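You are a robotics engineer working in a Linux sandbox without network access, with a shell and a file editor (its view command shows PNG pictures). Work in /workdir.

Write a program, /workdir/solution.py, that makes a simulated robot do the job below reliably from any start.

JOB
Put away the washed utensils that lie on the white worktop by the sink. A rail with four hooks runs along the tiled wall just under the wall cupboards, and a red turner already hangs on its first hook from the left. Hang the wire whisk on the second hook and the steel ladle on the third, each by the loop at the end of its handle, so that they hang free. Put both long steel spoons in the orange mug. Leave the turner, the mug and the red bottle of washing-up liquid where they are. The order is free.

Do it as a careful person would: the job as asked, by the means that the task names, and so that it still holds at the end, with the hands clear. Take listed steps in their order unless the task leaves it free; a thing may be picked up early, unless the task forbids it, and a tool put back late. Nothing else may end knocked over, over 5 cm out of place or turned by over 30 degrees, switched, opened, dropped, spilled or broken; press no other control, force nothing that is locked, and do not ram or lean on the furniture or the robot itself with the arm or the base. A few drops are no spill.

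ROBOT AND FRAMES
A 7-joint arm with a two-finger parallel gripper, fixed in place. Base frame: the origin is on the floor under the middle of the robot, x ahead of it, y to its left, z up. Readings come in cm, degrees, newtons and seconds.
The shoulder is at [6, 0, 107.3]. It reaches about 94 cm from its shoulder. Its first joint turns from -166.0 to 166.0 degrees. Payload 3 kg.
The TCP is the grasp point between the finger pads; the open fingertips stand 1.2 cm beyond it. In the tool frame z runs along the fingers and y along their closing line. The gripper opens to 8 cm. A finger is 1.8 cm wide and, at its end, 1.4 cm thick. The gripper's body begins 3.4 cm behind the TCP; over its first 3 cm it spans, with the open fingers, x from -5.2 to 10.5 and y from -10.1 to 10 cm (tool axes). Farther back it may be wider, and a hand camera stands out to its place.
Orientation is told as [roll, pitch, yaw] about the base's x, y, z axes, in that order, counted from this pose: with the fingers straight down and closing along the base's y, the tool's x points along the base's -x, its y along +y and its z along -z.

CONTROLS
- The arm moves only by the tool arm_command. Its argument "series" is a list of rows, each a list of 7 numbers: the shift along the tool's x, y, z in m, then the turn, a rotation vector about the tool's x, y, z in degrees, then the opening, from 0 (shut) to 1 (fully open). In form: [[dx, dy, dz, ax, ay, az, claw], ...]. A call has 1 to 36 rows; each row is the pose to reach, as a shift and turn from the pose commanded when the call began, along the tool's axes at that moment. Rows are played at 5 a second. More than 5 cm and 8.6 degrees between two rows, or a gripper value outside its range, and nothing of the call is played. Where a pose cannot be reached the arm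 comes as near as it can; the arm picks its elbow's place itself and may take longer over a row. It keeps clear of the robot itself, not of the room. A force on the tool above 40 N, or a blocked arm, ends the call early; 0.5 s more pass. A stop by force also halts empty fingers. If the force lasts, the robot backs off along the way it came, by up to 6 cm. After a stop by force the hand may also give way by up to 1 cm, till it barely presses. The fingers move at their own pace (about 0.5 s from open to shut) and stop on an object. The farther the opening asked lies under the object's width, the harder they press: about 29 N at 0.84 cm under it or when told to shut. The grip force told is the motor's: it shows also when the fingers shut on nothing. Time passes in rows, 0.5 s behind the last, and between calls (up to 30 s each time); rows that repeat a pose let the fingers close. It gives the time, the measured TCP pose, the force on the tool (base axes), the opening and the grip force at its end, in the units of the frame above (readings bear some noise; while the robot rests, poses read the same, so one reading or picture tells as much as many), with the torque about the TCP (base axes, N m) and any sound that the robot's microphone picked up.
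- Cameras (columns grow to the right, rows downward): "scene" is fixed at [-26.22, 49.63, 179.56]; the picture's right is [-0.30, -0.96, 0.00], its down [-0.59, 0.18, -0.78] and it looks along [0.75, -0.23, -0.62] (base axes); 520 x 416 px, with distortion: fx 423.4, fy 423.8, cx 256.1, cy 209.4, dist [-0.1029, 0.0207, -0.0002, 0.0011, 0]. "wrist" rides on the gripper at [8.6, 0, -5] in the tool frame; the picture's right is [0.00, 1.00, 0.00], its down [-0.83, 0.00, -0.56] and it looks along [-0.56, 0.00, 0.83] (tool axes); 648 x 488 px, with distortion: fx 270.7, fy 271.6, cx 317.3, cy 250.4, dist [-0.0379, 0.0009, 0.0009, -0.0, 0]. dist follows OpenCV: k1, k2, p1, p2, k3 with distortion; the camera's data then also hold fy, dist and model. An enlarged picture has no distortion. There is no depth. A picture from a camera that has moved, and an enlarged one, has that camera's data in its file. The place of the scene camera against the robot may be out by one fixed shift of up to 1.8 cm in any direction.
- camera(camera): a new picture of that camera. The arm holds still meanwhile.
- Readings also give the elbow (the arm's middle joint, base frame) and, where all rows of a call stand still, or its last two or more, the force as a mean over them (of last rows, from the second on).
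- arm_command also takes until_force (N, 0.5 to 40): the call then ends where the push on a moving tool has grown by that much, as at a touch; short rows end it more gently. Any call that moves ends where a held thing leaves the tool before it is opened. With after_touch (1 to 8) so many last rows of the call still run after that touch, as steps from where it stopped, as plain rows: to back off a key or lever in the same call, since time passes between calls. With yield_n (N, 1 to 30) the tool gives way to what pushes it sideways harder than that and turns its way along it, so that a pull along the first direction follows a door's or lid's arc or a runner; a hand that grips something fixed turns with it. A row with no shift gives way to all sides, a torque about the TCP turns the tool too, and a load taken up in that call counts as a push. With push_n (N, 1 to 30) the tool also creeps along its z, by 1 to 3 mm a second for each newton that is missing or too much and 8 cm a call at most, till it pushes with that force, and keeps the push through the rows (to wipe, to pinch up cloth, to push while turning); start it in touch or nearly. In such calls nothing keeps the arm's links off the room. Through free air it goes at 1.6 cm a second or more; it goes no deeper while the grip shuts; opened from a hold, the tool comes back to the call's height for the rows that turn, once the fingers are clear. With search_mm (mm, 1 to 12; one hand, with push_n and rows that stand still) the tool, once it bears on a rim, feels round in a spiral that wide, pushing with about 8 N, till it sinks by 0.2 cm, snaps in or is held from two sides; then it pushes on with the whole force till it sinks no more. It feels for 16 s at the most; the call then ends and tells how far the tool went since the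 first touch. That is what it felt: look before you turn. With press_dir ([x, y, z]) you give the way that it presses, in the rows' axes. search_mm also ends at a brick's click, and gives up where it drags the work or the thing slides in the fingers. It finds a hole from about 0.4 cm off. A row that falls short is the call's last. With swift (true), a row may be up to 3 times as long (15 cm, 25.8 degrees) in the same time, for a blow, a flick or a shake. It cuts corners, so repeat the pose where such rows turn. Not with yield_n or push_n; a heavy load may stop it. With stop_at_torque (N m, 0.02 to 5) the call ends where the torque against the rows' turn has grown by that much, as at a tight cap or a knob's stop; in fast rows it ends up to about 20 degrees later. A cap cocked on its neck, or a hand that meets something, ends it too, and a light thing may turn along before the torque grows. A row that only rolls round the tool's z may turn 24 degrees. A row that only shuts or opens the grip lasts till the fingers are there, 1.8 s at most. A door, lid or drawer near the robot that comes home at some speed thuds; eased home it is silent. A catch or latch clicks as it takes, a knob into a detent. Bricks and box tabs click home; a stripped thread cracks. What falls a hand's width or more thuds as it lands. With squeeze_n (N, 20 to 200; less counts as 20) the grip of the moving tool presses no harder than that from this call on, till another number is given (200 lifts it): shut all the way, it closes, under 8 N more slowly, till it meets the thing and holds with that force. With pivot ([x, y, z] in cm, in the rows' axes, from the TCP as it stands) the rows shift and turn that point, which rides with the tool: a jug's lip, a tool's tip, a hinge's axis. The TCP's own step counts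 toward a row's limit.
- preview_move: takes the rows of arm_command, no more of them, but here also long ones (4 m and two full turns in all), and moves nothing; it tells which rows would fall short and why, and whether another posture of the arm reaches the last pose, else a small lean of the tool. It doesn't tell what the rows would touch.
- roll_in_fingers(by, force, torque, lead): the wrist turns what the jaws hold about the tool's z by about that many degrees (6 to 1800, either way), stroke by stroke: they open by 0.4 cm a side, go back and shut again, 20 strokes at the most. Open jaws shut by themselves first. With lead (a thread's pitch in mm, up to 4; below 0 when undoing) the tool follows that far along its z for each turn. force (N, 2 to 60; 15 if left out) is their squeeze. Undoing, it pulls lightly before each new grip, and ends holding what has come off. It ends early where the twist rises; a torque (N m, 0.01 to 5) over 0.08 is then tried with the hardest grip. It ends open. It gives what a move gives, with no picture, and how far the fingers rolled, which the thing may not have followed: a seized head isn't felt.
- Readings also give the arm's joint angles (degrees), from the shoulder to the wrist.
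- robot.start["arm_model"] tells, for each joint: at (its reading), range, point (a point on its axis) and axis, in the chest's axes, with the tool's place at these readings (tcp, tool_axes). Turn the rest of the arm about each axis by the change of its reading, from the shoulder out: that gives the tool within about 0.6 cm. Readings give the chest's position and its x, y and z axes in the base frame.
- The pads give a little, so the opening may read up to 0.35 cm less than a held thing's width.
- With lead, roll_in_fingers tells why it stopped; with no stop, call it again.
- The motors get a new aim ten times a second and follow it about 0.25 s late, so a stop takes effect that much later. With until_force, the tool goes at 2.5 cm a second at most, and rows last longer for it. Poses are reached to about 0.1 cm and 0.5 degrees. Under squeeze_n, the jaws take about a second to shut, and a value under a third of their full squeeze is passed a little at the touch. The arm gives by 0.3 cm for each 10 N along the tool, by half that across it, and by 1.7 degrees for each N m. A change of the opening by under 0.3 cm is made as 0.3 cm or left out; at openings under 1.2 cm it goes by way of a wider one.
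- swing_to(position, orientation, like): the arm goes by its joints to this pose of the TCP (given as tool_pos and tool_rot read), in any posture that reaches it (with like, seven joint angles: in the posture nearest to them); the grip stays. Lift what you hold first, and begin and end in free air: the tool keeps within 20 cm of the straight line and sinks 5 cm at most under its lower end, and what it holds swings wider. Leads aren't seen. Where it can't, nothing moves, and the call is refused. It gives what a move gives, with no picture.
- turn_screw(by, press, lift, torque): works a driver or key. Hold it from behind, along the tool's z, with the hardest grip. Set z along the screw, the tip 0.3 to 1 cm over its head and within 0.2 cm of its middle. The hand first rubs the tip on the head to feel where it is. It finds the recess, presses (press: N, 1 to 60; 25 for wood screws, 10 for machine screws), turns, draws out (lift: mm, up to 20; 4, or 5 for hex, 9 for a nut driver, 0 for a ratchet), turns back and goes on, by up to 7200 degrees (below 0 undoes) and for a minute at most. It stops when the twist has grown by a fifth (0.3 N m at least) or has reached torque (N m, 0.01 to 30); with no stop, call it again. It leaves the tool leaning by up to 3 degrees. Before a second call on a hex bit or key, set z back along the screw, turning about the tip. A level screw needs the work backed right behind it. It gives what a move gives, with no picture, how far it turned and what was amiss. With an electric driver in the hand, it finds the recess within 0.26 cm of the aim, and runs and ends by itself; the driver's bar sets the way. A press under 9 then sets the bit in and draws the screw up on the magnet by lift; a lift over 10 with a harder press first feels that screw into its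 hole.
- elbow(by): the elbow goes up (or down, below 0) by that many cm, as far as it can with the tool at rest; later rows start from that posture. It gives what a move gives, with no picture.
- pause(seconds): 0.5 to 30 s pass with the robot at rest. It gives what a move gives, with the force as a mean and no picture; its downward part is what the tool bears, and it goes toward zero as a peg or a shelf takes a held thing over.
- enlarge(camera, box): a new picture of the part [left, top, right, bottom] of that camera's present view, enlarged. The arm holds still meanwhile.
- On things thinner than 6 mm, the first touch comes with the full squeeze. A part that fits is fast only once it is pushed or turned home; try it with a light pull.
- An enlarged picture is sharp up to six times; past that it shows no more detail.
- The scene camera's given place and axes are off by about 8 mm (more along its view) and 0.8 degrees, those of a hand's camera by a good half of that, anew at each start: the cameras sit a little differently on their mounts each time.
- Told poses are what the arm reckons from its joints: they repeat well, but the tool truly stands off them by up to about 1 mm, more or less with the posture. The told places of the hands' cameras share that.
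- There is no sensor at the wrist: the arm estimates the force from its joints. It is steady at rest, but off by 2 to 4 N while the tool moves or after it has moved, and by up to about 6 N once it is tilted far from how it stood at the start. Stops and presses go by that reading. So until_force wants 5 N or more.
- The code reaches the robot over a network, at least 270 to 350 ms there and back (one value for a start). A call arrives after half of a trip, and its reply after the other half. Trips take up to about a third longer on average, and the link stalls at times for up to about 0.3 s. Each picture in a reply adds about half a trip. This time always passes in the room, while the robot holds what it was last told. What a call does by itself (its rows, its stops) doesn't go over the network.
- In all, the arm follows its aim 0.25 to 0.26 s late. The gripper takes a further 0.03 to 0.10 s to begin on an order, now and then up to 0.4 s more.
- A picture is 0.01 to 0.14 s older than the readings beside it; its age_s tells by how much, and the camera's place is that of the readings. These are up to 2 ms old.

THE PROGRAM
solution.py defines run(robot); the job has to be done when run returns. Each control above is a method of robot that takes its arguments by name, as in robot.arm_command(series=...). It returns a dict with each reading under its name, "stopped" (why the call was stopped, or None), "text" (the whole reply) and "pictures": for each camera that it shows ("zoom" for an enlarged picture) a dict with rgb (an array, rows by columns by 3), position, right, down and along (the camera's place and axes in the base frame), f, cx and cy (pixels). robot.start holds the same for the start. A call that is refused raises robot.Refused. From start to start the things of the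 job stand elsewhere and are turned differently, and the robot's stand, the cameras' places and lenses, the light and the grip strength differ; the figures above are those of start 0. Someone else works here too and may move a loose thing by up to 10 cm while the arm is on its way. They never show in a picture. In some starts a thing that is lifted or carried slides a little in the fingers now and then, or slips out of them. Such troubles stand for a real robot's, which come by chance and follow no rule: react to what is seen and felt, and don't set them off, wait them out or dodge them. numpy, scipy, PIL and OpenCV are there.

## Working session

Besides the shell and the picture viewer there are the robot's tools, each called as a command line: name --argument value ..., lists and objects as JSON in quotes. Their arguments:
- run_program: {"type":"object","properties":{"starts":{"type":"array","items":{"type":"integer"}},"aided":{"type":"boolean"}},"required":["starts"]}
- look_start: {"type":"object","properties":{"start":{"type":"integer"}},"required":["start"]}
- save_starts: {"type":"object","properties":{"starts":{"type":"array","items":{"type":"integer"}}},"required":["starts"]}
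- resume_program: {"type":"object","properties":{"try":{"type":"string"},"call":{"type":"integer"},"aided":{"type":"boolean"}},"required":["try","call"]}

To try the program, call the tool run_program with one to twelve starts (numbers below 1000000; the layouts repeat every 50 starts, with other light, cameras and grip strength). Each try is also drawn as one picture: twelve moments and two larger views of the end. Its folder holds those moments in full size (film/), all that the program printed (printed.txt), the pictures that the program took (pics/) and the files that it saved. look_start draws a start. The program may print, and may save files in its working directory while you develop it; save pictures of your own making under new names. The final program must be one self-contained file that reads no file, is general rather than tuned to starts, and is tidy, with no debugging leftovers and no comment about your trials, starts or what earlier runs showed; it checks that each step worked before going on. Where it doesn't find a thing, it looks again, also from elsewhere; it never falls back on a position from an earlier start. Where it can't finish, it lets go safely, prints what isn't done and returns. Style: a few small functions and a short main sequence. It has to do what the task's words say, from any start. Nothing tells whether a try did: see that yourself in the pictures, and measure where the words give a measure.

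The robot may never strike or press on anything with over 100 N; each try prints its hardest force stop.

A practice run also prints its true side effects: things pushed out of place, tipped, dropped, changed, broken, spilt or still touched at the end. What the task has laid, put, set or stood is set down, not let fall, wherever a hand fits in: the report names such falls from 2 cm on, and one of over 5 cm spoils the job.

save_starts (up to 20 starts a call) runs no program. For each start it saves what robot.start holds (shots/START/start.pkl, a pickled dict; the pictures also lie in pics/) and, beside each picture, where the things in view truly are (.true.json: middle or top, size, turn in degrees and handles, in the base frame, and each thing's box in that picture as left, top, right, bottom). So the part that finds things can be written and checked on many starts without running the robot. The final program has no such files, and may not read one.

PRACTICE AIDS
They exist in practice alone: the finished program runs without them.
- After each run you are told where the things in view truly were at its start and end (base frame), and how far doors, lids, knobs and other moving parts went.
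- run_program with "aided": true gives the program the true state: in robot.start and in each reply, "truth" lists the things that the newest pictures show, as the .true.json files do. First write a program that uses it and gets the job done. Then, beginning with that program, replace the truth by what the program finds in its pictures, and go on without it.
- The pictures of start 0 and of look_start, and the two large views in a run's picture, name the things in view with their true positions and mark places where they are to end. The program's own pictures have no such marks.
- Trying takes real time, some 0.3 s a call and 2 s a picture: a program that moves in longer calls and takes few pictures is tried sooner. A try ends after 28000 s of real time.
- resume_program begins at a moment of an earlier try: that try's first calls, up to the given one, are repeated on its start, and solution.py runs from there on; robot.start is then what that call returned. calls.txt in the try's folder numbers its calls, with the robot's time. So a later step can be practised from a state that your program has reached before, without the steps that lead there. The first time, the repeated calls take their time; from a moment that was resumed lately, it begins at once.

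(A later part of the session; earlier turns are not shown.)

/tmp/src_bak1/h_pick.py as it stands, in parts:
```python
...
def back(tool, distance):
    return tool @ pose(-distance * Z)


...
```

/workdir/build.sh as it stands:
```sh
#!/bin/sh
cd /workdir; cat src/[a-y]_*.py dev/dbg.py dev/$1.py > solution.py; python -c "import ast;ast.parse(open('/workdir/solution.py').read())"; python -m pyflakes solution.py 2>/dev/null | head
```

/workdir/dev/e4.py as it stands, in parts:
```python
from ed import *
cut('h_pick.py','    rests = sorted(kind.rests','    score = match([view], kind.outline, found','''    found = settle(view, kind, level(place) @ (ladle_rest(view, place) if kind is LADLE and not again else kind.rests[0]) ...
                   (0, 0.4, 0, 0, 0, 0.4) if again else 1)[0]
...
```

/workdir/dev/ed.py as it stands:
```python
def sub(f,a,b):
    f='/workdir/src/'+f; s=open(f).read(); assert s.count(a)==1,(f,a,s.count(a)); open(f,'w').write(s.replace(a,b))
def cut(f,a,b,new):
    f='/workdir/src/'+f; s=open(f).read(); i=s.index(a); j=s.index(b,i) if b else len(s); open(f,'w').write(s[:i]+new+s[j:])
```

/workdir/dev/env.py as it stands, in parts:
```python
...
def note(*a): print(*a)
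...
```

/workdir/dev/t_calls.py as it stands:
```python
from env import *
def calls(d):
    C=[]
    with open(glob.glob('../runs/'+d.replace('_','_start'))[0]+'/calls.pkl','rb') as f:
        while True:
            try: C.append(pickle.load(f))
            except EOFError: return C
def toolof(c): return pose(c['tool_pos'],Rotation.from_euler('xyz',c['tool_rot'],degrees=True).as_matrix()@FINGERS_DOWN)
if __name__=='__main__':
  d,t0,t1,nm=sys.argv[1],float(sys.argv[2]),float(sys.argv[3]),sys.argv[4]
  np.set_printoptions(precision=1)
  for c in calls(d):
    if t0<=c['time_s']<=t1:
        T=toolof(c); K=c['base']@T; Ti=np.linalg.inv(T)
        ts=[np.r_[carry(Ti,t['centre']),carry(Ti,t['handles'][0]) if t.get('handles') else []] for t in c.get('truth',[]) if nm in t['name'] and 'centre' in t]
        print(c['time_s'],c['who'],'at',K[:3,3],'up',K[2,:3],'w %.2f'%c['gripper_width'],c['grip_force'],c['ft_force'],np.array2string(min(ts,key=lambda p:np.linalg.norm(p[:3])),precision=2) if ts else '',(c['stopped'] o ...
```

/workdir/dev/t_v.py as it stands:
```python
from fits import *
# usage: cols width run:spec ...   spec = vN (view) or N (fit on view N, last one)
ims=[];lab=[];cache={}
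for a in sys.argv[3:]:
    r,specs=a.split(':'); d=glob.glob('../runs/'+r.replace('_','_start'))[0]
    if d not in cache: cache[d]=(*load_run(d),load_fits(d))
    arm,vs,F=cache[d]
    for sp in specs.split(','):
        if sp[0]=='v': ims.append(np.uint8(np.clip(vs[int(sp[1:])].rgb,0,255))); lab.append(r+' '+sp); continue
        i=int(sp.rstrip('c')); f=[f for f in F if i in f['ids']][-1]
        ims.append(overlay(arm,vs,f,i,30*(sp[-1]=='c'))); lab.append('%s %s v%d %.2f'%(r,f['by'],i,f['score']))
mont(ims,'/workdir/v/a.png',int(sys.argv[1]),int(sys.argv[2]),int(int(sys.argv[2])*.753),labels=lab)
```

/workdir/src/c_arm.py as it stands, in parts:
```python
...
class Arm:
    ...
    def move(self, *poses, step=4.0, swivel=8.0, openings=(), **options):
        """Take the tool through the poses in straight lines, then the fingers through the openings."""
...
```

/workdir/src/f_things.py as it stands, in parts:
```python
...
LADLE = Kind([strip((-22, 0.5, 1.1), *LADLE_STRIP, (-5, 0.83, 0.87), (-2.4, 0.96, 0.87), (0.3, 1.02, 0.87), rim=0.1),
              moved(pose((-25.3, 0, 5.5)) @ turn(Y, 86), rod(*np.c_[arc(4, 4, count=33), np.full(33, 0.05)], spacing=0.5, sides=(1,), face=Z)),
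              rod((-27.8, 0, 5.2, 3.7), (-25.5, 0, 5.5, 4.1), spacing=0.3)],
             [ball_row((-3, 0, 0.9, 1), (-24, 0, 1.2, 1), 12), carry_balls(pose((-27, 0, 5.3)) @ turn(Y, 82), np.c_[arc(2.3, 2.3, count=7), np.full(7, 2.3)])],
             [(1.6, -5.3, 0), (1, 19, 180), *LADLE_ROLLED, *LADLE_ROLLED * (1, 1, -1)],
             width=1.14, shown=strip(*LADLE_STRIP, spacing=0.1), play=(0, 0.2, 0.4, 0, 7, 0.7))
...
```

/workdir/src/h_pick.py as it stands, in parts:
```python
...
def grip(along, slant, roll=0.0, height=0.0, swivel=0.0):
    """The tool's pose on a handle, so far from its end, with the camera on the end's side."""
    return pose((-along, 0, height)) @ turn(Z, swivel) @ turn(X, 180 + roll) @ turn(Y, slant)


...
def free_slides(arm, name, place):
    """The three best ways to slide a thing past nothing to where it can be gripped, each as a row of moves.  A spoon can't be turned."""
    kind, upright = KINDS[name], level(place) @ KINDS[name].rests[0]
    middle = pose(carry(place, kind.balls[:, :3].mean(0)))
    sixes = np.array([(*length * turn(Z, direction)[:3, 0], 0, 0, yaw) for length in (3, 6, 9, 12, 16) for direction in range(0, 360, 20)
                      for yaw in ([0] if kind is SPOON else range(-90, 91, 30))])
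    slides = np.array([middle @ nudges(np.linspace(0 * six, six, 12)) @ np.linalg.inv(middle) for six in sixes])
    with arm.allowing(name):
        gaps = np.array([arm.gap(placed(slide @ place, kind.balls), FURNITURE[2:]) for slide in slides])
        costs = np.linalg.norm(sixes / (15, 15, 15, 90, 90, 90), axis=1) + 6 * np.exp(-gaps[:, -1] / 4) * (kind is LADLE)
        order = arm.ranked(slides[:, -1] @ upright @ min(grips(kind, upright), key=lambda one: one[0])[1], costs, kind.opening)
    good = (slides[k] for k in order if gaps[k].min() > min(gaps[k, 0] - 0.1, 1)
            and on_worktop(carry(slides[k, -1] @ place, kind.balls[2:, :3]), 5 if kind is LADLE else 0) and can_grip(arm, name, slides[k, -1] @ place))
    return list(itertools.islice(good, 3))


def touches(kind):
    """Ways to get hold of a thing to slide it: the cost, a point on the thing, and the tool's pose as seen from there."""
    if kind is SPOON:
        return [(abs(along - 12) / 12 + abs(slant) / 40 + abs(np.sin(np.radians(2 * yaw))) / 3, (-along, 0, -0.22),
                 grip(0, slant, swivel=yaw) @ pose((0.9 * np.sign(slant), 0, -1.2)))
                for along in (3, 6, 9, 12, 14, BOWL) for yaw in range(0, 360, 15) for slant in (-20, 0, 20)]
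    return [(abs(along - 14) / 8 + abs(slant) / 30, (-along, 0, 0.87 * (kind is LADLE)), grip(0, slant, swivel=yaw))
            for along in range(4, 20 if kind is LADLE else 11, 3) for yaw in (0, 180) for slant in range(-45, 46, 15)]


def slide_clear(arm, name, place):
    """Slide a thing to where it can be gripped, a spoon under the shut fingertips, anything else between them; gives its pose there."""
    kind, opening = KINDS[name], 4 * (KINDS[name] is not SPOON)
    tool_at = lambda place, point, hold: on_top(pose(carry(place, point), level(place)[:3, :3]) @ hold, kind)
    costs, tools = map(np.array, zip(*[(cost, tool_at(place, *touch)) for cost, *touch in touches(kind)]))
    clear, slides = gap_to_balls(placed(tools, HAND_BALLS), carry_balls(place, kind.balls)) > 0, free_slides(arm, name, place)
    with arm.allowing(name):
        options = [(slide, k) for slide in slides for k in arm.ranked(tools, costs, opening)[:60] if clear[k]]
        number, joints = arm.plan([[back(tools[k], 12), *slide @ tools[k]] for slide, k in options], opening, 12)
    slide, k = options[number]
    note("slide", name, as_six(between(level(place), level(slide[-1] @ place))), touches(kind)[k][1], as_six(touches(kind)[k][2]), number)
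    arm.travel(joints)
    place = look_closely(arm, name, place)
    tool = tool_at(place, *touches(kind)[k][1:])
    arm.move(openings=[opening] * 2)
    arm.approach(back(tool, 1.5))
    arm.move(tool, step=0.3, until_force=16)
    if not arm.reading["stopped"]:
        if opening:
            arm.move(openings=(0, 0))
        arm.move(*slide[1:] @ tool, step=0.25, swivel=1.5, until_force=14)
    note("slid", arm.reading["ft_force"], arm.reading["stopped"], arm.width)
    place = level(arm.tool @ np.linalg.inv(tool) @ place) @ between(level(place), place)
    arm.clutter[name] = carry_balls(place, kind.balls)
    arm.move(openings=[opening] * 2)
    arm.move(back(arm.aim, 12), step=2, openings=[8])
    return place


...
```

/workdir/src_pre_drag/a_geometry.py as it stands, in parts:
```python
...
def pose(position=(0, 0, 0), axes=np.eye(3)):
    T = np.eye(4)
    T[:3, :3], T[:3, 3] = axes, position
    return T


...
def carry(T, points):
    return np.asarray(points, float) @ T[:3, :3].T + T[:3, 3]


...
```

```bash
cd /workdir; cut -c1-190 runs/050_start108/log.txt
```

```text
[1301/28] hangs whisk 0.66 0
[1320/64] spot mug 0.61 [-40.58 -68.43] 111.93
[1320/69] spot ladle 0.20 [-39.14   9.76] 84.33
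[1320/75] spot ladle 0.21 [-38.49  10.29] 82.62
[1320/78] spot first spoon 0.33 [-45.49 -93.88] -102.95
[1320/82] spot second spoon 0.33 [-45.47 -93.86] -102.91
[1320/94] again ladle 0.21 [-38.54  10.28] 82.71
[1357/148] close ladle 0.83 [  0.94   0.54  -0.51 -53.88  -1.12  10.78] 30.00 5
[1369/167] stands 1.07 -133.52 [ 0.13 -0.07  0.38  0.    4.13  2.89] 6
[1369/167]    truth ladle [-37.66  -3.1   95.1 ] -89.00 32
[1372/173] stands 1.09 -133.45 [ 0.08 -0.05  0.31  0.    4.14  2.94] 7
[1416/240] hook ladle 0.75 [ -0.17 -10.11 142.34] [8, 9]
[1428/263] close ladle 0.81 [ 0.44  0.09 -0.09 -0.01 -0.04 -0.07] 30.00 10
[1428/264] slide ladle [-19.91 -19.33   0.     0.     0.   -60.  ] (-13, 0, 0.87) [  0.   0.   0.   0. 180.   0.] 0
[1450/294] close ladle 0.87 [ 0.13 -0.27  0.14 -0.05 -0.34 -0.6 ] 30.00 11
[1465/314] slid [-0.5, 3.6, 1.3] stopped in row 11: the force on the tool changed by as much as was asked; the commanded pose now lies on the row's line, as far along as the tool got 0.36
[1482/343] close ladle 0.71 [-1.28  0.33 -0.54 53.88  5.61 -7.87] 84.00 12
[1482/344] slide ladle [-15.42 -20.41   0.     0.     0.   -60.  ] (-13, 0, 0.87) [  0.   0.   0.   0. 180.   0.] 0
[1509/380] close ladle 0.52 [ 1.7   0.09  0.57  0.12 -1.32 -0.14] 84.00 13
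[1523/404] STOP slide_clear stopped in row 10: the held thing left the tool; the commanded pose is now the measured on [-0.2, 0.3, 2.1] [-39.8  -5.2  55.7 143.9   6.9  38.8 -57.2]
[1523/404] slid [-0.2, 0.3, 2.1] stopped in row 10: the held thing left the tool; the commanded pose is now the measured one 0.00
[1541/435] close ladle 0.90 [-1.89  0.12 -1.78 29.88  6.04 -7.77] 115.00 14
[1541/436] slide ladle [-13.52 -23.36   0.     0.     0.   -60.  ] (-13, 0, 0.87) [  0.   0.   0.   0. 180.   0.] 0
[1565/471] close ladle 0.97 [-1.69 -0.36  0.06 -0.21  0.91 -0.42] 115.00 15
[1587/510] STOP slide_clear stopped in row 5: the held thing left the tool; the commanded pose is now the measured one [-0.1, 0.5, 1.2] [-46.4   2.5  49.4 137.   -3.1  41.5 -26.4]
[1587/510] slid [-0.1, 0.5, 1.2] stopped in row 5: the held thing left the tool; the commanded pose is now the measured one 0.00
[1602/540] close ladle 0.77 [  2.65  -0.09  -2.07 -61.12   3.64  13.94] 54.00 16
[1602/540] slide ladle [ -3.88  -7.73   0.     0.     0.   -30.  ] (-13, 0, 0.87) [  0.   0.   0.   0. 180.   0.] 0
[1620/566] close ladle 1.06 [-1.11 -0.46  0.67  0.03  1.21  0.88] 54.00 17
[1634/590] slid [-1.0, 1.0, 7.6] stopped in row 8: the force on the tool changed by as much as was asked; the commanded pose now lies on the row's line, as far along as the tool got 0.72
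[1650/621] close ladle 0.80 [  1.69   0.37  -0.49 -23.72   1.33   5.99] 30.00 18
[1650/621] slide ladle [ -3.48  -6.92   0.     0.     0.   -30.  ] (-13, 0, 0.87) [  0.   0.   0.   0. 180.   0.] 0
[1665/645] close ladle 0.79 [-0.27  0.04  0.   -0.02 -0.13 -0.22] 30.00 19
[1682/676] slid [0.7, 0.5, 1.7] None 0.33
[1700/710] close ladle 0.75 [ 0.78 -0.22  0.06  0.07  0.46  0.8 ] 30.00 20
[1719/737] righted 30.00 [-2.9, -1.1, 10.9] None [0.03 0.02 0.49]
[1724/744] FAILED the ladle will not lie on its handle
[1732/757] hangs whisk 0.62 21
[1758/811] spot mug 0.59 [-40.44 -68.3 ] 113.34
[1758/820] spot ladle 0.66 [-16.57  -9.51] 8.20
[1758/826] spot first spoon 0.44 [-41.43 -92.86] -95.43
[1758/831] spot second spoon 0.44 [-41.56 -92.88] -96.08
[1791/878] stands 1.02 -132.12 [-0.37  0.09  0.33  0.    1.58  3.91] 27
[1791/878]    truth ladle [-30.4  -13.62  95.  ] -169.00 32
[1830/939] hook ladle 0.54 [  0.19  -9.94 142.41] [28, 29]
[1850/977] close ladle 1.01 [ 0.5   0.1  -0.1   0.01  0.06  0.11] 30.00 30
[1868/1006] righted 30.00 [-2.5, -2.2, 9.7] None [-0.03  0.    0.44]
[1873/1021] close ladle 0.89 [-0.04 -0.31  0.    0.19  0.    2.01] 0.00 31
[1886/1036] close ladle 0.73 [-0.    0.17  0.    0.06  0.    0.66] 0.00 32
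[1890/1040] down [-0.02 -0.03 -0.08  0.1  -0.1   0.05] [-0.3, 0.0, 2.2] None
[1893/1046] grip 1.11 28.00
[1895/1050]    TRUE in hand pick [ 4.54  0.22 -2.81 10.04  0.2   0.01] 
[1897/1056] held ladle 1.15 [-0.   -0.01  0.15 -0.   -2.32 -0.13] 1.11 33
[1897/1057] plan 5 [array([ 79., -66.,  44.]), array([ 77., -68.,  41.])] [-17.82  -5.55 -11.09 122.18  83.14 110.58  82.95]
[1897/1057] lead 7
[1923/1120] held ladle 0.87 [ 0.   -0.15  0.01 -0.    4.72  0.44] 1.11 34
[1928/1134] held ladle 0.72 [-0.   -0.01 -0.35  0.   -3.94 -0.29] 1.11 35
[1933/1145]    TRUE in hand thread_ladle [ 4.37  0.05 -3.23 10.01  0.04 -0.67] [-0.17 -0.18 -0.43 -0.03 -0.16 -0.68]
[1940/1160] lowered 0 [0.08 0.74 1.08] [0.2, -1.3, -1.1] stopped in row 32: the force on the tool changed by as much as was asked; the commanded pose now lies on the row's line, as far along
[1940/1162] held ladle 0.73 [-0.    0.04  0.09 -0.   -2.58 -0.25] 1.11 36
[1944/1170] swung [-0.6, -1.8, -2.6] None
[1949/1181]    TRUE in hand hang [ 4.34  3.53 -3.51  9.81  1.9  -1.15] [-0.04  3.49 -0.27 -0.2   1.86 -0.48]
[1971/1218] hangs ladle 0.69 37
```

```bash
cd /workdir/dev; cat > t_tr.py <<'E'
from t_calls import *
C=calls(sys.argv[1]); last=None
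for c in C:
    if float(sys.argv[2])<c['time_s']<float(sys.argv[3]):
        ts=[t for t in c.get('truth',[]) if t['name']=='ladle']
        if c['who'] in('slide_clear','right_ladle','close_on') : print('%.0f'%c['time_s'],c['who'],carry(c['base'],c['tool_pos']).round(1),c['gripper_width'],c['ft_force'],ts and (carry(c['base'],ts[0]['centre']).round(1),carry(c['base'],ts[0]['handles'][0]).round(1),ts[0]['tilt']),(c['stopped'] or '')[:50])
E
./py t_tr.py 050_108 1445 1730 | cut -c1-200; ./py t_v.py 3 640 050_108:12,13,14,16,18,20
```

```text
1446 slide_clear [-39.2  -0.1 104.5] 8.01 [-0.1, 0.0, 0.0] (array([-37.7,  -3.1,  95.1]), array([-39.1,   2.5,  92.8]), 32) 
1448 slide_clear [-39.1  -0.5 104.4] 8.01 [-1.1, -1.1, 0.5] (array([-37.7,  -3.1,  95.1]), array([-39.1,   2.5,  92.8]), 32) 
1449 slide_clear [-39.2  -0.9 104.4] 8.01 [-0.6, 0.2, 0.9] (array([-37.7,  -3.1,  95.1]), array([-39.1,   2.5,  92.8]), 32) 
1450 slide_clear [-39.3  -1.3 104.4] 8.01 [0.2, 0.1, 1.6] (array([-37.7,  -3.1,  95.1]), array([-39.1,   2.5,  92.8]), 32) 
1453 slide_clear [-39.2  -1.3 104.4] 3.99 [0.2, 0.1, 1.6] (array([-37.7,  -3.1,  95.1]), array([-39.1,   2.5,  92.8]), 32) 
1458 slide_clear [-39.1  -1.1  93.8] 3.99 [-0.3, -0.2, 3.0] (array([-37.7,  -3.1,  95.1]), array([-39.1,   2.5,  92.8]), 32) 
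1460 slide_clear [-39.1  -1.1  92.3] 3.99 [-0.6, -0.8, 3.0] (array([-37.7,  -3.1,  95.1]), array([-39.1,   2.5,  92.8]), 32) 
1462 slide_clear [-39.1  -1.1  92.4] 0.36 [-0.2, -0.3, 3.1] (array([-35.7,  -2.9,  92.6]), array([-38.8,   2.4,  91.5]), 93) 
1465 slide_clear [-38.2  -2.3  92.3] 0.36 [-0.5, 3.6, 1.3] (array([-35.1,  -4.6,  92.5]), array([-37.3,   1.1,  91.4]), 94) stopped in row 11: the force on the tool changed b
1466 slide_clear [-38.6  -2.   92.4] 3.69 [-11.9, 13.3, 2.0] (array([-35.1,  -4.5,  92. ]), array([-37.3,   1.1,  90.6]), 94) 
1469 slide_clear [-38.3  -2.4 104.4] 7.95 [-0.5, -0.3, 0.8] (array([-35.1,  -4.5,  92. ]), array([-37.3,   1.1,  90.6]), 94) 
1488 slide_clear [-37.3   3.8 105. ] 7.95 [0.2, 0.5, 1.2] (array([-35.1,  -4.5,  92. ]), array([-37.3,   1.1,  90.6]), 94) 
1490 slide_clear [-37.3   3.2 105.1] 7.95 [0.8, 0.9, 1.1] (array([-35.1,  -4.5,  92. ]), array([-37.3,   1.1,  90.6]), 94) 
1491 slide_clear [-37.3   2.7 105.1] 7.95 [0.1, 1.0, 0.9] (array([-35.1,  -4.5,  92. ]), array([-37.3,   1.1,  90.6]), 94) 
1492 slide_clear [-37.4   2.2 105.1] 7.95 [-0.4, 0.4, 0.7] (array([-35.1,  -4.5,  92. ]), array([-37.3,   1.1,  90.6]), 94) 
1494 slide_clear [-37.5   1.7 105.2] 7.95 [-0.6, 1.1, -0.1] (array([-35.1,  -4.5,  92. ]), array([-37.3,   1.1,  90.6]), 94) 
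1495 slide_clear [-37.6   1.2 105.2] 7.95 [0.2, 1.7, 0.5] (array([-35.1,  -4.5,  92. ]), array([-37.3,   1.1,  90.6]), 94) 
1497 slide_clear [-37.6   0.8 105.3] 7.95 [-0.2, 0.1, 1.0] (array([-35.1,  -4.5,  92. ]), array([-37.3,   1.1,  90.6]), 94) 
1498 slide_clear [-37.7   0.3 105.4] 7.95 [-0.4, 0.5, 0.2] (array([-35.1,  -4.5,  92. ]), array([-37.3,   1.1,  90.6]), 94) 
1499 slide_clear [-37.8  -0.1 105.4] 7.95 [0.6, 0.9, 0.7] (array([-35.1,  -4.5,  92. ]), array([-37.3,   1.1,  90.6]), 94) 
1501 slide_clear [-37.8  -0.6 105.4] 7.95 [-0.7, 0.5, 1.4] (array([-35.1,  -4.5,  92. ]), array([-37.3,   1.1,  90.6]), 94) 
1502 slide_clear [-38.   -1.1 105.4] 7.95 [-0.5, 0.3, 1.2] (array([-35.1,  -4.5,  92. ]), array([-37.3,   1.1,  90.6]), 94) 
1504 slide_clear [-38.   -1.6 105.4] 7.95 [-0.6, -0.3, 1.0] (array([-35.1,  -4.5,  92. ]), array([-37.3,   1.1,  90.6]), 94) 
1505 slide_clear [-38.1  -2.  105.4] 7.95 [-0.5, 0.6, 0.4] (array([-35.1,  -4.5,  92. ]), array([-37.3,   1.1,  90.6]), 94) 
1506 slide_clear [-38.2  -2.5 105.4] 7.95 [-0.1, 1.9, 0.1] (array([-35.1,  -4.5,  92. ]), array([-37.3,   1.1,  90.6]), 94) 
1508 slide_clear [-38.4  -3.  105.5] 7.95 [-0.2, 0.1, 1.1] (array([-35.1,  -4.5,  92. ]), array([-37.3,   1.1,  90.6]), 94) 
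1509 slide_clear [-38.5  -3.4 105.5] 7.95 [-0.1, 1.7, 0.7] (array([-35.1,  -4.5,  92. ]), array([-37.3,   1.1,  90.6]), 94) 
1512 slide_clear [-38.5  -3.4 105.5] 3.96 [0.2, 1.7, 0.7] (array([-35.1,  -4.5,  92. ]), array([-37.3,   1.1,  90.6]), 94) 
1517 slide_clear [-37.8  -1.8  95. ] 3.96 [-1.0, 0.0, 3.6] (array([-35.1,  -4.5,  92. ]), array([-37.3,   1.1,  90.6]), 94) 
1519 slide_clear [-37.9  -1.8  93.4] 3.96 [-0.5, 0.8, 3.6] (array([-35.1,  -4.5,  92. ]), array([-37.3,   1.1,  90.6]), 94) 
1520 slide_clear [-37.9  -1.8  93.4] 0.21 [-0.2, 0.8, 3.5] (array([-34.9,  -4.6,  91.9]), array([-37. ,   1.1,  90.6]), 95) 
1523 slide_clear [-36.2  -3.1  94. ] 0.0 [-0.2, 0.3, 2.1] (array([-34.6,  -6.4,  90.6]), array([-35.8,  -0.4,  90.1]), 128) stopped in row 10: the held thing left the tool; t
1525 slide_clear [-36.2  -3.1  94. ] 3.99 [-0.2, -0.1, 1.5] (array([-34.6,  -6.4,  90.6]), array([-35.8,  -0.4,  90.1]), 128) 
1528 slide_clear [-36.3  -3.2 105.9] 8.01 [-0.2, 0.6, 1.3] (array([-34.6,  -6.4,  90.6]), array([-35.8,  -0.4,  90.1]), 128) 
1548 slide_clear [-34.8   2.3 105. ] 8.01 [-0.4, 0.5, 1.4] (array([-34.6,  -6.4,  90.6]), array([-35.8,  -0.4,  90.1]), 128) 
1550 slide_clear [-35.1   1.2 105.3] 8.01 [-1.3, 1.4, 0.8] (array([-34.6,  -6.4,  90.6]), array([-35.8,  -0.4,  90.1]), 128) 
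1552 slide_clear [-35.4   0.2 105.5] 8.01 [-0.1, 0.4, 0.5] (array([-34.6,  -6.4,  90.6]), array([-35.8,  -0.4,  90.1]), 128) 
1553 slide_clear [-35.5  -0.2 105.6] 8.01 [-0.4, -0.6, 0.4] (array([-34.6,  -6.4,  90.6]), array([-35.8,  -0.4,  90.1]), 128) 
1554 slide_clear [-35.6  -0.8 105.8] 8.01 [-1.4, 0.8, 0.8] (array([-34.6,  -6.4,  90.6]), array([-35.8,  -0.4,  90.1]), 128) 
1556 slide_clear [-35.8  -1.3 105.9] 8.01 [-0.2, 2.1, 0.7] (array([-34.6,  -6.4,  90.6]), array([-35.8,  -0.4,  90.1]), 128) 
1557 slide_clear [-35.9  -1.7 106. ] 8.01 [-0.6, 1.1, 1.3] (array([-34.6,  -6.4,  90.6]), array([-35.8,  -0.4,  90.1]), 128) 
1558 slide_clear [-36.2  -2.2 106.1] 8.01 [-0.5, 0.9, 1.3] (array([-34.6,  -6.4,  90.6]), array([-35.8,  -0.4,  90.1]), 128) 
1560 slide_clear [-36.3  -2.6 106.2] 8.01 [-0.8, -0.6, 0.7] (array([-34.6,  -6.4,  90.6]), array([-35.8,  -0.4,  90.1]), 128) 
1561 slide_clear [-36.5  -3.1 106.2] 8.01 [-0.2, 0.5, 1.4] (array([-34.6,  -6.4,  90.6]), array([-35.8,  -0.4,  90.1]), 128) 
1563 slide_clear [-36.7  -3.5 106.3] 8.01 [0.5, 0.7, 1.7] (array([-34.6,  -6.4,  90.6]), array([-35.8,  -0.4,  90.1]), 128) 
1564 slide_clear [-36.9  -4.  106.4] 8.01 [0.9, 0.5, 1.4] (array([-34.6,  -6.4,  90.6]), array([-35.8,  -0.4,  90.1]), 128) 
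1565 slide_clear [-37.1  -4.4 106.6] 8.01 [0.7, 0.8, 0.9] (array([-34.6,  -6.4,  90.6]), array([-35.8,  -0.4,  90.1]), 128) 
1568 slide_clear [-37.1  -4.5 106.6] 3.99 [0.6, 1.0, 0.7] (array([-34.6,  -6.4,  90.6]), array([-35.8,  -0.4,  90.1]), 128) 
1573 slide_clear [-37.4  -6.1  96.1] 3.99 [-0.5, 0.1, 2.9] (array([-34.6,  -6.4,  90.6]), array([-35.8,  -0.4,  90.1]), 128) 
1575 slide_clear [-37.4  -6.1  94.5] 3.99 [-1.3, 0.1, 2.8] (array([-34.6,  -6.4,  90.6]), array([-35.8,  -0.4,  90.1]), 128) 
1577 slide_clear [-37.4  -6.1  94.5] 0.27 [-0.8, 0.0, 2.3] (array([-33.9,  -5.8,  91.9]), array([-35.9,  -0. ,  90.9]), 105) 
1585 slide_clear [-31.8 -11.8  94.9] 0.36 [-1.7, 3.3, 9.4] (array([-28.4, -13.8,  94. ]), array([-26.2,  -8.1,  92.9]), 82) 
1587 slide_clear [-31.2 -12.8  94.6] 0.0 [-0.1, 0.5, 1.2] (array([-28.6, -13.8,  94.2]), array([-25.8,  -8.6,  92.3]), 57) stopped in row 5: the held thing left the tool; th
1588 slide_clear [-31.2 -12.8  94.6] 3.99 [-0.1, 0.7, 1.5] (array([-28.7, -13.7,  94.2]), array([-26. ,  -8.4,  92.3]), 56) 
1591 slide_clear [-31.3 -12.8 106.5] 8.01 [-0.4, 0.3, 0.4] (array([-28.7, -13.7,  94.2]), array([-26. ,  -8.4,  92.3]), 56) 
1610 slide_clear [-27.1  -9.4 105.2] 8.01 [0.0, 0.5, 1.5] (array([-28.7, -13.7,  94.2]), array([-26. ,  -8.4,  92.3]), 56) 
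1612 slide_clear [-27.4  -9.6 105.2] 8.01 [0.7, 0.4, 0.7] (array([-28.7, -13.7,  94.2]), array([-26. ,  -8.4,  92.3]), 56) 
1613 slide_clear [-27.8  -9.8 105.2] 8.01 [1.0, 1.7, 1.1] (array([-28.7, -13.7,  94.2]), array([-26. ,  -8.4,  92.3]), 56) 
1615 slide_clear [-28.2 -10.  105.2] 8.01 [0.5, 2.0, 0.5] (array([-28.7, -13.7,  94.2]), array([-26. ,  -8.4,  92.3]), 56) 
1616 slide_clear [-28.6 -10.2 105.1] 8.01 [-0.5, 0.2, 0.5] (array([-28.7, -13.7,  94.2]), array([-26. ,  -8.4,  92.3]), 56) 
1618 slide_clear [-29.  -10.4 104.9] 8.01 [-0.5, -0.5, 1.3] (array([-28.7, -13.7,  94.2]), array([-26. ,  -8.4,  92.3]), 56) 
1620 slide_clear [-29.5 -10.7 104.8] 8.01 [-0.9, 0.3, 1.8] (array([-28.7, -13.7,  94.2]), array([-26. ,  -8.4,  92.3]), 56) 
1622 slide_clear [-29.5 -10.6 104.8] 3.99 [-0.9, 0.2, 1.7] (array([-28.7, -13.7,  94.2]), array([-26. ,  -8.4,  92.3]), 56) 
1628 slide_clear [-29.6 -12.3  94.3] 3.99 [-0.5, -0.6, 1.1] (array([-28.7, -13.7,  94.2]), array([-26. ,  -8.4,  92.3]), 56) 
1630 slide_clear [-29.7 -12.2  92.8] 3.99 [-0.4, -1.0, 1.5] (array([-28.7, -13.7,  94.2]), array([-26. ,  -8.4,  92.3]), 56) 
1632 slide_clear [-29.5 -12.2  93. ] 0.78 [-2.5, 0.0, 6.3] (array([-27.5, -14.5,  94.2]), array([-25.2,  -9. ,  92.4]), 61) 
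1634 slide_clear [-29.7 -12.2  93.5] 0.72 [-1.0, 1.0, 7.6] (array([-27.5, -14.7,  94.2]), array([-25.2,  -9.1,  92.8]), 71) stopped in row 8: the force on the tool changed by
1636 slide_clear [-29.7 -12.2  93.5] 3.99 [-0.4, -1.0, 1.3] (array([-27.9, -14.4,  94.4]), array([-25.3,  -9. ,  92.9]), 65) 
1638 slide_clear [-30.  -12.4 105.2] 7.98 [-0.7, 0.4, 0.9] (array([-28.4, -13.8,  94.2]), array([-25.7,  -8.5,  92.3]), 56) 
1658 slide_clear [-25.4  -8.3 104.8] 7.98 [-0.2, 0.6, 0.0] (array([-28.4, -13.8,  94.2]), array([-25.7,  -8.5,  92.3]), 56) 
1659 slide_clear [-26.1  -8.6 104.7] 7.98 [0.2, 0.7, 1.3] (array([-28.4, -13.8,  94.2]), array([-25.7,  -8.5,  92.3]), 56) 
1661 slide_clear [-27.2  -9.3 104.6] 7.98 [0.4, -0.2, 0.8] (array([-28.4, -13.8,  94.2]), array([-25.7,  -8.5,  92.3]), 56) 
1663 slide_clear [-27.8 -10.3 104.3] 7.98 [-1.3, 0.6, 1.1] (array([-28.4, -13.8,  94.2]), array([-25.7,  -8.5,  92.3]), 56) 
1665 slide_clear [-28.1 -11.6 104.4] 7.98 [-0.5, -0.3, 0.7] (array([-28.4, -13.8,  94.2]), array([-25.7,  -8.5,  92.3]), 56) 
1668 slide_clear [-28.1 -11.5 104.4] 3.99 [-0.4, -0.3, 0.6] (array([-28.4, -13.8,  94.2]), array([-25.7,  -8.5,  92.3]), 56) 
1673 slide_clear [-28.3 -11.7  93.9] 3.99 [-0.4, 0.3, 2.7] (array([-28.4, -13.8,  94.2]), array([-25.7,  -8.5,  92.3]), 56) 
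1675 slide_clear [-28.4 -11.6  92.3] 3.99 [0.2, -0.2, 2.0] (array([-28.4, -13.8,  94.2]), array([-25.7,  -8.5,  92.3]), 56) 
1677 slide_clear [-28.3 -11.6  92.6] 0.81 [-0.6, 1.0, 7.3] (array([-27. , -14.7,  94.2]), array([-24.8,  -9.2,  92.5]), 63) 
1682 slide_clear [-29.7 -13.   92.4] 0.33 [0.7, 0.5, 1.7] (array([-29.9, -16.3,  94.3]), array([-25.1, -12.6,  93.1]), 75) 
1684 slide_clear [-29.7 -13.   92.4] 4.05 [0.4, 0.5, 1.6] (array([-30.2, -15.5,  94.5]), array([-25.3, -12.1,  92.9]), 61) 
1686 slide_clear [-29.7 -12.9 104.4] 8.01 [0.2, 0.4, 0.6] (array([-30.3, -15.2,  94.6]), array([-25.3, -12. ,  92.8]), 56) 
1707 right_ladle [-24.  -12.1 103.8] 8.01 [0.1, -0.2, 1.9] (array([-30.3, -15.2,  94.6]), array([-25.3, -12. ,  92.8]), 56) 
1709 right_ladle [-24.9 -12.5 102.3] 8.01 [1.2, -0.5, 3.0] (array([-30.3, -15.2,  94.6]), array([-25.3, -12. ,  92.8]), 56) 
1710 right_ladle [-24.8 -12.5 102.3] 0.0 [1.1, -0.4, 3.0] (array([-30.3, -15.2,  94.6]), array([-25.3, -12. ,  92.8]), 56) 
1714 right_ladle [-24.8 -12.4  95.3] 0.0 [0.3, -1.1, 2.9] (array([-30.3, -15.2,  94.6]), array([-25.3, -12. ,  92.8]), 56) 
1719 right_ladle [-25.  -11.4  94.2] 0.0 [-2.9, -1.1, 10.9] (array([-30.8, -12.9,  95.3]), array([-25.4, -11.2,  92.7]), 18) 
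1721 right_ladle [-25.  -11.3  94.7] 0.0 [-0.9, -1.5, 0.0] (array([-30.7, -13.5,  95.2]), array([-25.4, -11.4,  92.7]), 25) 
1724 right_ladle [-24.3 -11.3 105.7] 8.01 [-1.0, 0.7, 1.3] (array([-30.6, -13.9,  95. ]), array([-25.4, -11.6,  92.7]), 32) 
```

View /workdir/v/a.png

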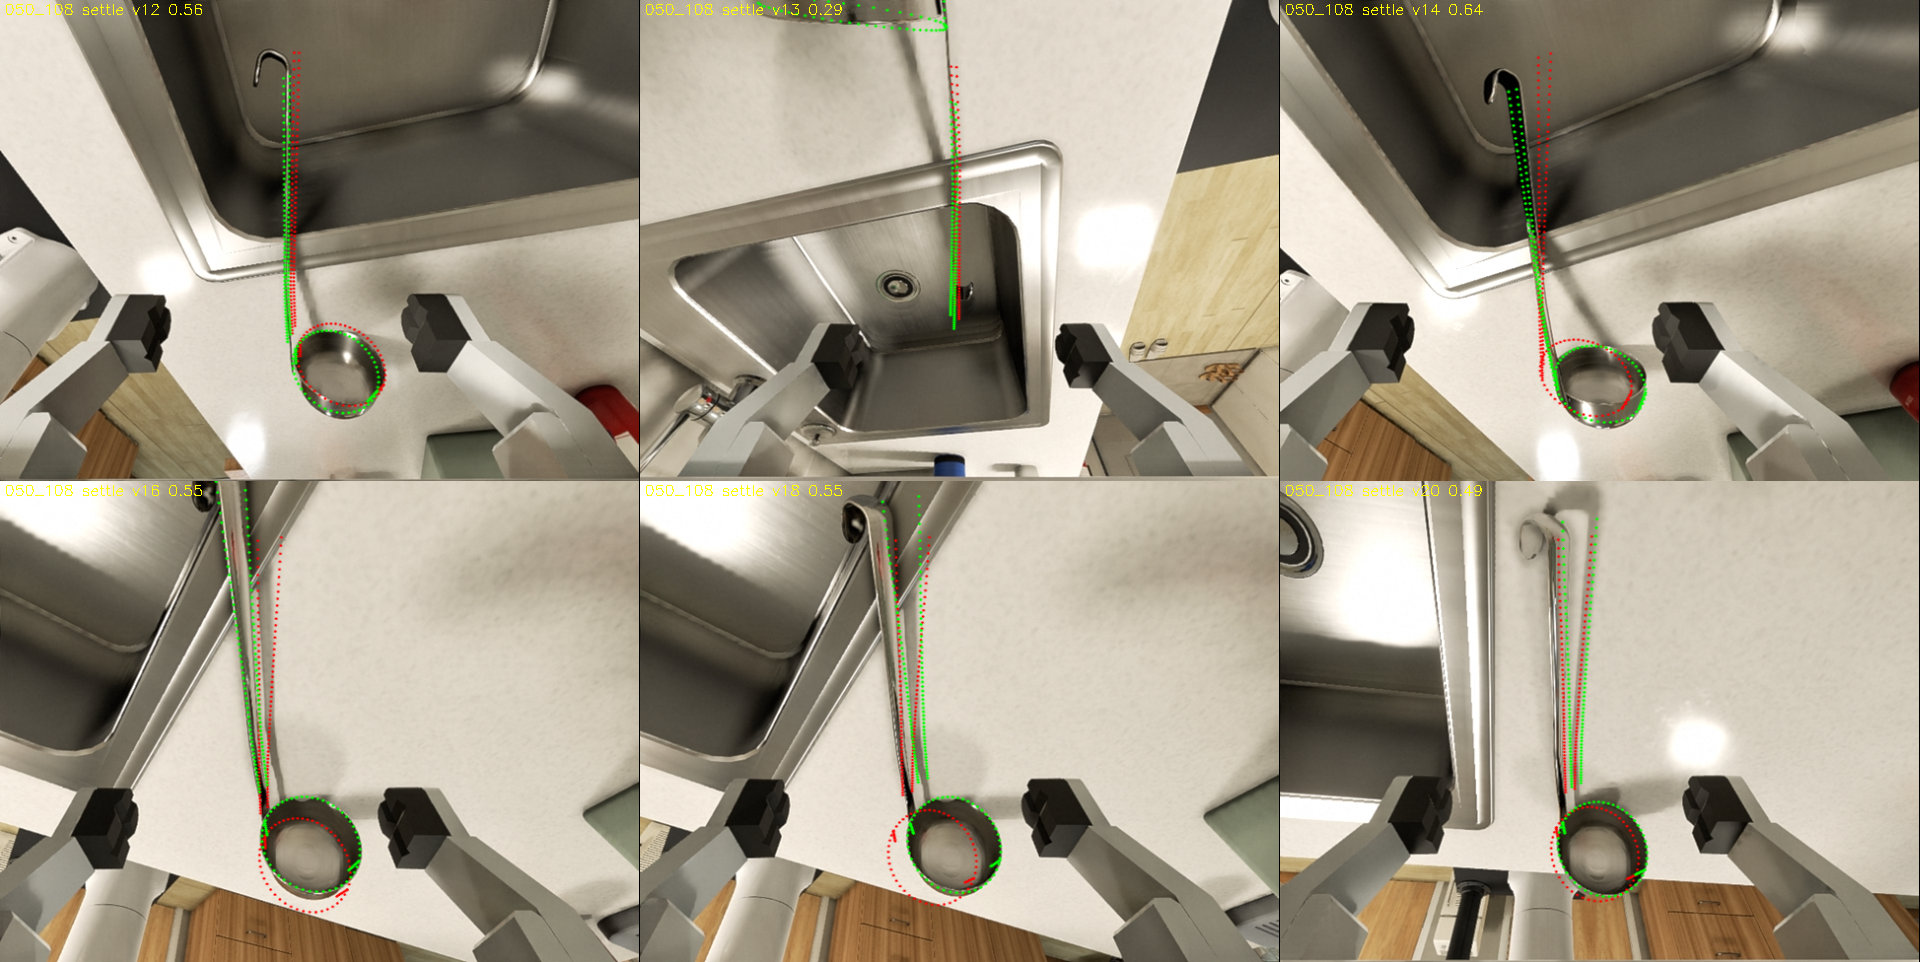

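```bash
cd /workdir/dev; cat > e5.py <<'E'
from ed import *
sub('h_pick.py','for length in (3, 6, 9, 12, 16) for direction','for length in (3, 6, 9, 12, 16, 22) for direction')
sub('h_pick.py','kind.balls[2:, :3]), 5 if kind is LADLE else 0)','kind.balls[:, :3]), 5 * (kind is LADLE))')
sub('h_pick.py','(abs(along - 14) / 8 + abs(slant) / 30, (-along, 0, 0.87 * (kind is LADLE)), grip(0, slant, swivel=yaw))','((19 - along) / 4 + abs(slant) / 30, (-along, 0, 0.87 * (kind is LADLE)), grip(0, slant, height=-0.8, swivel=yaw))')
sub('h_pick.py','''    if not arm.reading["stopped"]:
        if opening:
            arm.move(openings=(0, 0))
        arm.move(*slide[1:] @ tool, step=0.25, swivel=1.5, until_force=14)
    note("slid", arm.reading["ft_force"], arm.reading["stopped"], arm.width)
''','''    if opening:
        arm.move(pose(0.1 * Z) @ arm.aim, openings=(0, 0))
        arm.move(*pose(1.5 * Z) @ slide @ arm.aim, pose(0.3 * Z) @ slide[-1] @ arm.aim, step=0.4, swivel=2, until_force=14)
    elif not arm.reading["stopped"]:
        arm.move(slide[-1] @ tool, step=0.25, until_force=14)
    note("slid", arm.reading["ft_force"], arm.reading["stopped"], arm.width)
''')
sub('h_pick.py','''    arm.move(openings=[opening] * 2)
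    arm.move(back(arm.aim, 12), step=2, openings=[8])
''','''    arm.move(openings=[opening] * 2, until_force=30)
    arm.move(back(arm.aim, 12), step=2, openings=[8])
''') if 0 else None
E
./py e5.py; cd ..; ./build.sh res
```

```text
(no output)
```

resume_program --try "048_start108" --call 618 --aided true

```text
start 108: the program ran to its end; ended at 2148 s after 368 calls; force stops 0; side effects: ladle on the floor; ladle was dropped, not set down; picture: runs/051_start108/film.png
truly, at the start (base frame, cm): long spoon middle [45.0, -28.9, 91.2], turned 180.0 degrees; mug middle [45.3, -51.6, 95.6], turned 112.0 degrees; whisk middle [52.9, 2.0, 93.7], turned 178.0 degrees; second utensil rail hook top [86.5, 15.0, 142.5], turned -90.0 degrees; ladle middle [50.0, -9.0, 95.4], turned 180.0 degrees; third utensil rail hook top [86.5, 5.0, 142.5], turned -90.0 degrees; long spoon middle [59.6, -26.6, 91.2], turned 91.0 degrees
truly, at the end (base frame, cm): long spoon middle [44.1, -56.3, 100.1], turned -32.0 degrees; mug middle [45.3, -51.6, 95.6], turned 112.0 degrees; whisk middle [85.4, 15.7, 128.3], turned -82.0 degrees; second utensil rail hook top [86.5, 15.0, 142.5], turned -90.0 degrees; third utensil rail hook top [86.5, 5.0, 142.5], turned -90.0 degrees; long spoon middle [43.4, -55.2, 99.8], turned -34.0 degrees; food waste dryer stop key middle [61.8, -43.5, 98.0], slid to -0.0 (shut 0.0, open 0.2); food waste dryer start key middle [61.8, -38.5, 98.0], slid to -0.0 (shut 0.0, open 0.2); waste dryer lid middle [72.8, -41.0, 113.8], turned to -0.0 degrees (shut 0.0, open 95.0); food waste dryer middle [73.0, -41.0, 101.0], turned -90.0 degrees
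truly, parts that move: purifier temperature dial turns from 0 (shut) to 120 (open) degrees: -0 at the start, -0 to -0 on the way, -0 at the end; food waste dryer stop key slides from 0 (shut) to 2 (open) mm: -0 at the start, -0 to -0 on the way, -0 at the end; food waste dryer start key slides from 0 (shut) to 2 (open) mm: -0 at the start, -0 to -0 on the way, -0 at the end; waste dryer lid turns from 0 (shut) to 95 (open) degrees: -0 at the start, -0 to -0 on the way, -0 at the end; tap spout turns from 0 (shut) to 60 (open) degrees: 0 at the start, 0 to 0 on the way, 0 at the end; tap lever turns from 0 (shut) to 40 (open) degrees: -0 at the start, -0 to -0 on the way, -0 at the end; purifier full cup key slides from 0 (shut) to 2 (open) mm: -0 at the start, -0 to -0 on the way, -0 at the end; hot water unlock key slides from 0 (shut) to 2 (open) mm: -0 at the start, -0 to -0 on the way, -0 at the end
['whisk', 'first spoon', 'second spoon']
```

```bash
cd /workdir; cut -c1-190 runs/051_start108/log.txt | head -60
```

```text
[1301/28] hangs whisk 0.71 0
[1322/66] spot mug 0.73 [-40.43 -68.45] 112.60
[1322/72] spot ladle 0.26 [-39.42  11.25] 88.42
[1322/79] spot ladle 0.27 [-38.64  11.35] 87.02
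[1322/84] spot first spoon 0.33 [-45.63 -94.8 ] -102.92
[1322/89] spot second spoon 0.31 [-45.68 -94.79] -103.50
[1322/100] again ladle 0.27 [-39.17  11.31] 88.25
[1359/155] close ladle 0.80 [ 0.04 -0.3   0.17 -0.05 -0.32 -0.56] 30.00 5
[1372/173] stands 0.96 -137.22 [ 0.01  0.15 -0.1   0.    2.18 -1.81] 6
[1372/173]    truth ladle [-37.36  -3.12  95.1 ] -89.00 32
[1375/178] stands 0.99 -132.54 [0.28 0.01 0.19 0.   2.41 3.69] 7
[1419/240] hook ladle 0.62 [  0.15 -10.32 142.39] [8, 9]
[1427/255] close ladle 0.81 [ 0.33 -0.04 -0.   -0.   -0.02 -0.03] 30.00 10
[1427/256] slide ladle [-22.08  12.87   0.     0.     0.    60.  ] (-16, 0, 0.87) [  0.    0.   -0.8 180.    0.    0. ] 0
[1434/271] close ladle 0.80 [-0.51  0.14 -0.03  0.05  0.31  0.54] 30.00 11
[1459/311] slid [3.1, 1.7, 1.8] stopped in row 36: the force on the tool changed by as much as was asked; the commanded pose now lies on the row's line, as far along as the tool got 1.50
[1467/328] close ladle 0.09 [-0.45 -0.56 -0.1  53.88  4.18 -8.79] 84.00 12
[1467/328] FAILED the ladle is no longer where it was seen
[1481/347] hangs whisk 0.71 13
[1509/398] spot mug 0.51 [-40.56 -68.26] 117.28
[1509/405] spot ladle 0.34 [-41.79   1.26] 99.80
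[1509/413] spot ladle 0.34 [-41.82   1.25] 99.88
[1509/418] spot first spoon 0.24 [-38.75  -6.43] 103.97
[1509/424] spot second spoon 0.25 [-38.79  -6.23] 103.91
[1509/439] again ladle 0.31 [-42.05   1.38] 100.17
[1544/487] close ladle 0.76 [-0.43 -0.07  0.29  0.07 -0.76 -0.08] 84.00 19
[1556/504] stands 1.07 -132.54 [ 0.17  0.11  0.25 -0.    1.57  3.63] 20
[1556/504]    truth ladle [-35.06 -12.05  93.5 ] -73.00 93
[1601/571] hook ladle 0.62 [  0.17 -10.22 142.33] [21, 22]
[1613/592] close ladle 1.00 [-0.3  -0.   -0.22 -0.12  1.35  0.14] 84.00 23
[1613/593] slide ladle [-8.25 12.77  0.    0.    0.   30.  ] (-19, 0, 0.87) [  0.    0.   -0.8 180.    0.    0. ] 0
[1620/608] close ladle 0.82 [ 0.14  0.02 -0.05 -0.02  0.19  0.02] 84.00 24
[1644/646] slid [0.1, 0.9, 1.6] None 0.33
[1652/662] close ladle 0.99 [-0.08 -0.1   0.87  0.24 -2.69 -0.28] 84.00 25
[1671/686] righted 84.00 [1.5, 0.2, 1.7] None [-0.01 -0.05 -0.01]
[1677/698] close ladle 0.91 [ 0.67 -0.17 -0.06 29.97  0.88 -0.63] 30.00 26
[1694/715] righted 30.00 [0.7, 1.5, 11.9] None [ 0.03 -0.09  0.4 ]
[1699/727] close ladle 0.59 [  0.54   0.17  -0.65 175.4    6.16 -37.76] 180.00 27
[1699/728] FAILED the arm can't get there
[1713/743] hangs whisk 0.63 28
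[1737/782] spot mug 0.72 [-40.35 -68.45] 112.55
[1737/788] spot ladle 0.46 [-53.68 -10.11] 129.98
[1737/793] spot ladle 0.45 [-53.68 -10.14] 130.03
[1737/799] spot first spoon 0.36 [-45.37 -93.8 ] -102.74
[1737/804] spot second spoon 0.36 [-45.5  -94.52] -102.61
[1769/834] stands 0.96 -133.91 [ 0.04  0.14  0.1  -0.    1.94  3.76] 33
[1769/834]    truth ladle [-44.54 -21.01  95.3 ] -49.00 11
[1816/887] hook ladle 0.58 [  0.09 -10.21 142.34] [34, 35]
[1830/908] close ladle 0.80 [ 0.36  0.61 -0.03  0.2   0.    2.12] 0.00 36
[1842/922] close ladle 0.85 [-0.02 -0.3   0.   -0.25  0.   -2.65] 0.00 37
[1847/926] down [ 0.02  0.02 -0.02  0.    0.   -0.05] [-0.5, 0.2, 1.7] None
[1850/930] grip 1.11 28.30
[1851/932]    TRUE in hand pick [ 4.68  0.52 -2.83 10.2   0.    0.01] 
[1853/937] held ladle 1.18 [-0.    0.04 -0.    0.   -1.85 -0.46] 1.11 38
[1853/940] plan 9 [array([ 85., -58.,  44.]), array([ 75., -72.,  45.])] [-15.85  -3.95 -15.25 119.72  80.04 117.69  87.75]
[1853/940] lead 7
[1864/958] held ladle 0.91 [ 0.    0.06 -0.33  0.    3.17 -0.2 ] 1.11 39
[1869/966]    TRUE in hand come_to_hook [-8.35  3.42  0.52 -3.09  0.17  0.28] [-13.03   2.9    3.35 -13.29   0.17   0.27]
[1869/966] FAILED the ladle is not between the fingers
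[1871/969] lay down ladle [-22.  -26.   92.6   0.   -5.3   0. ]
```

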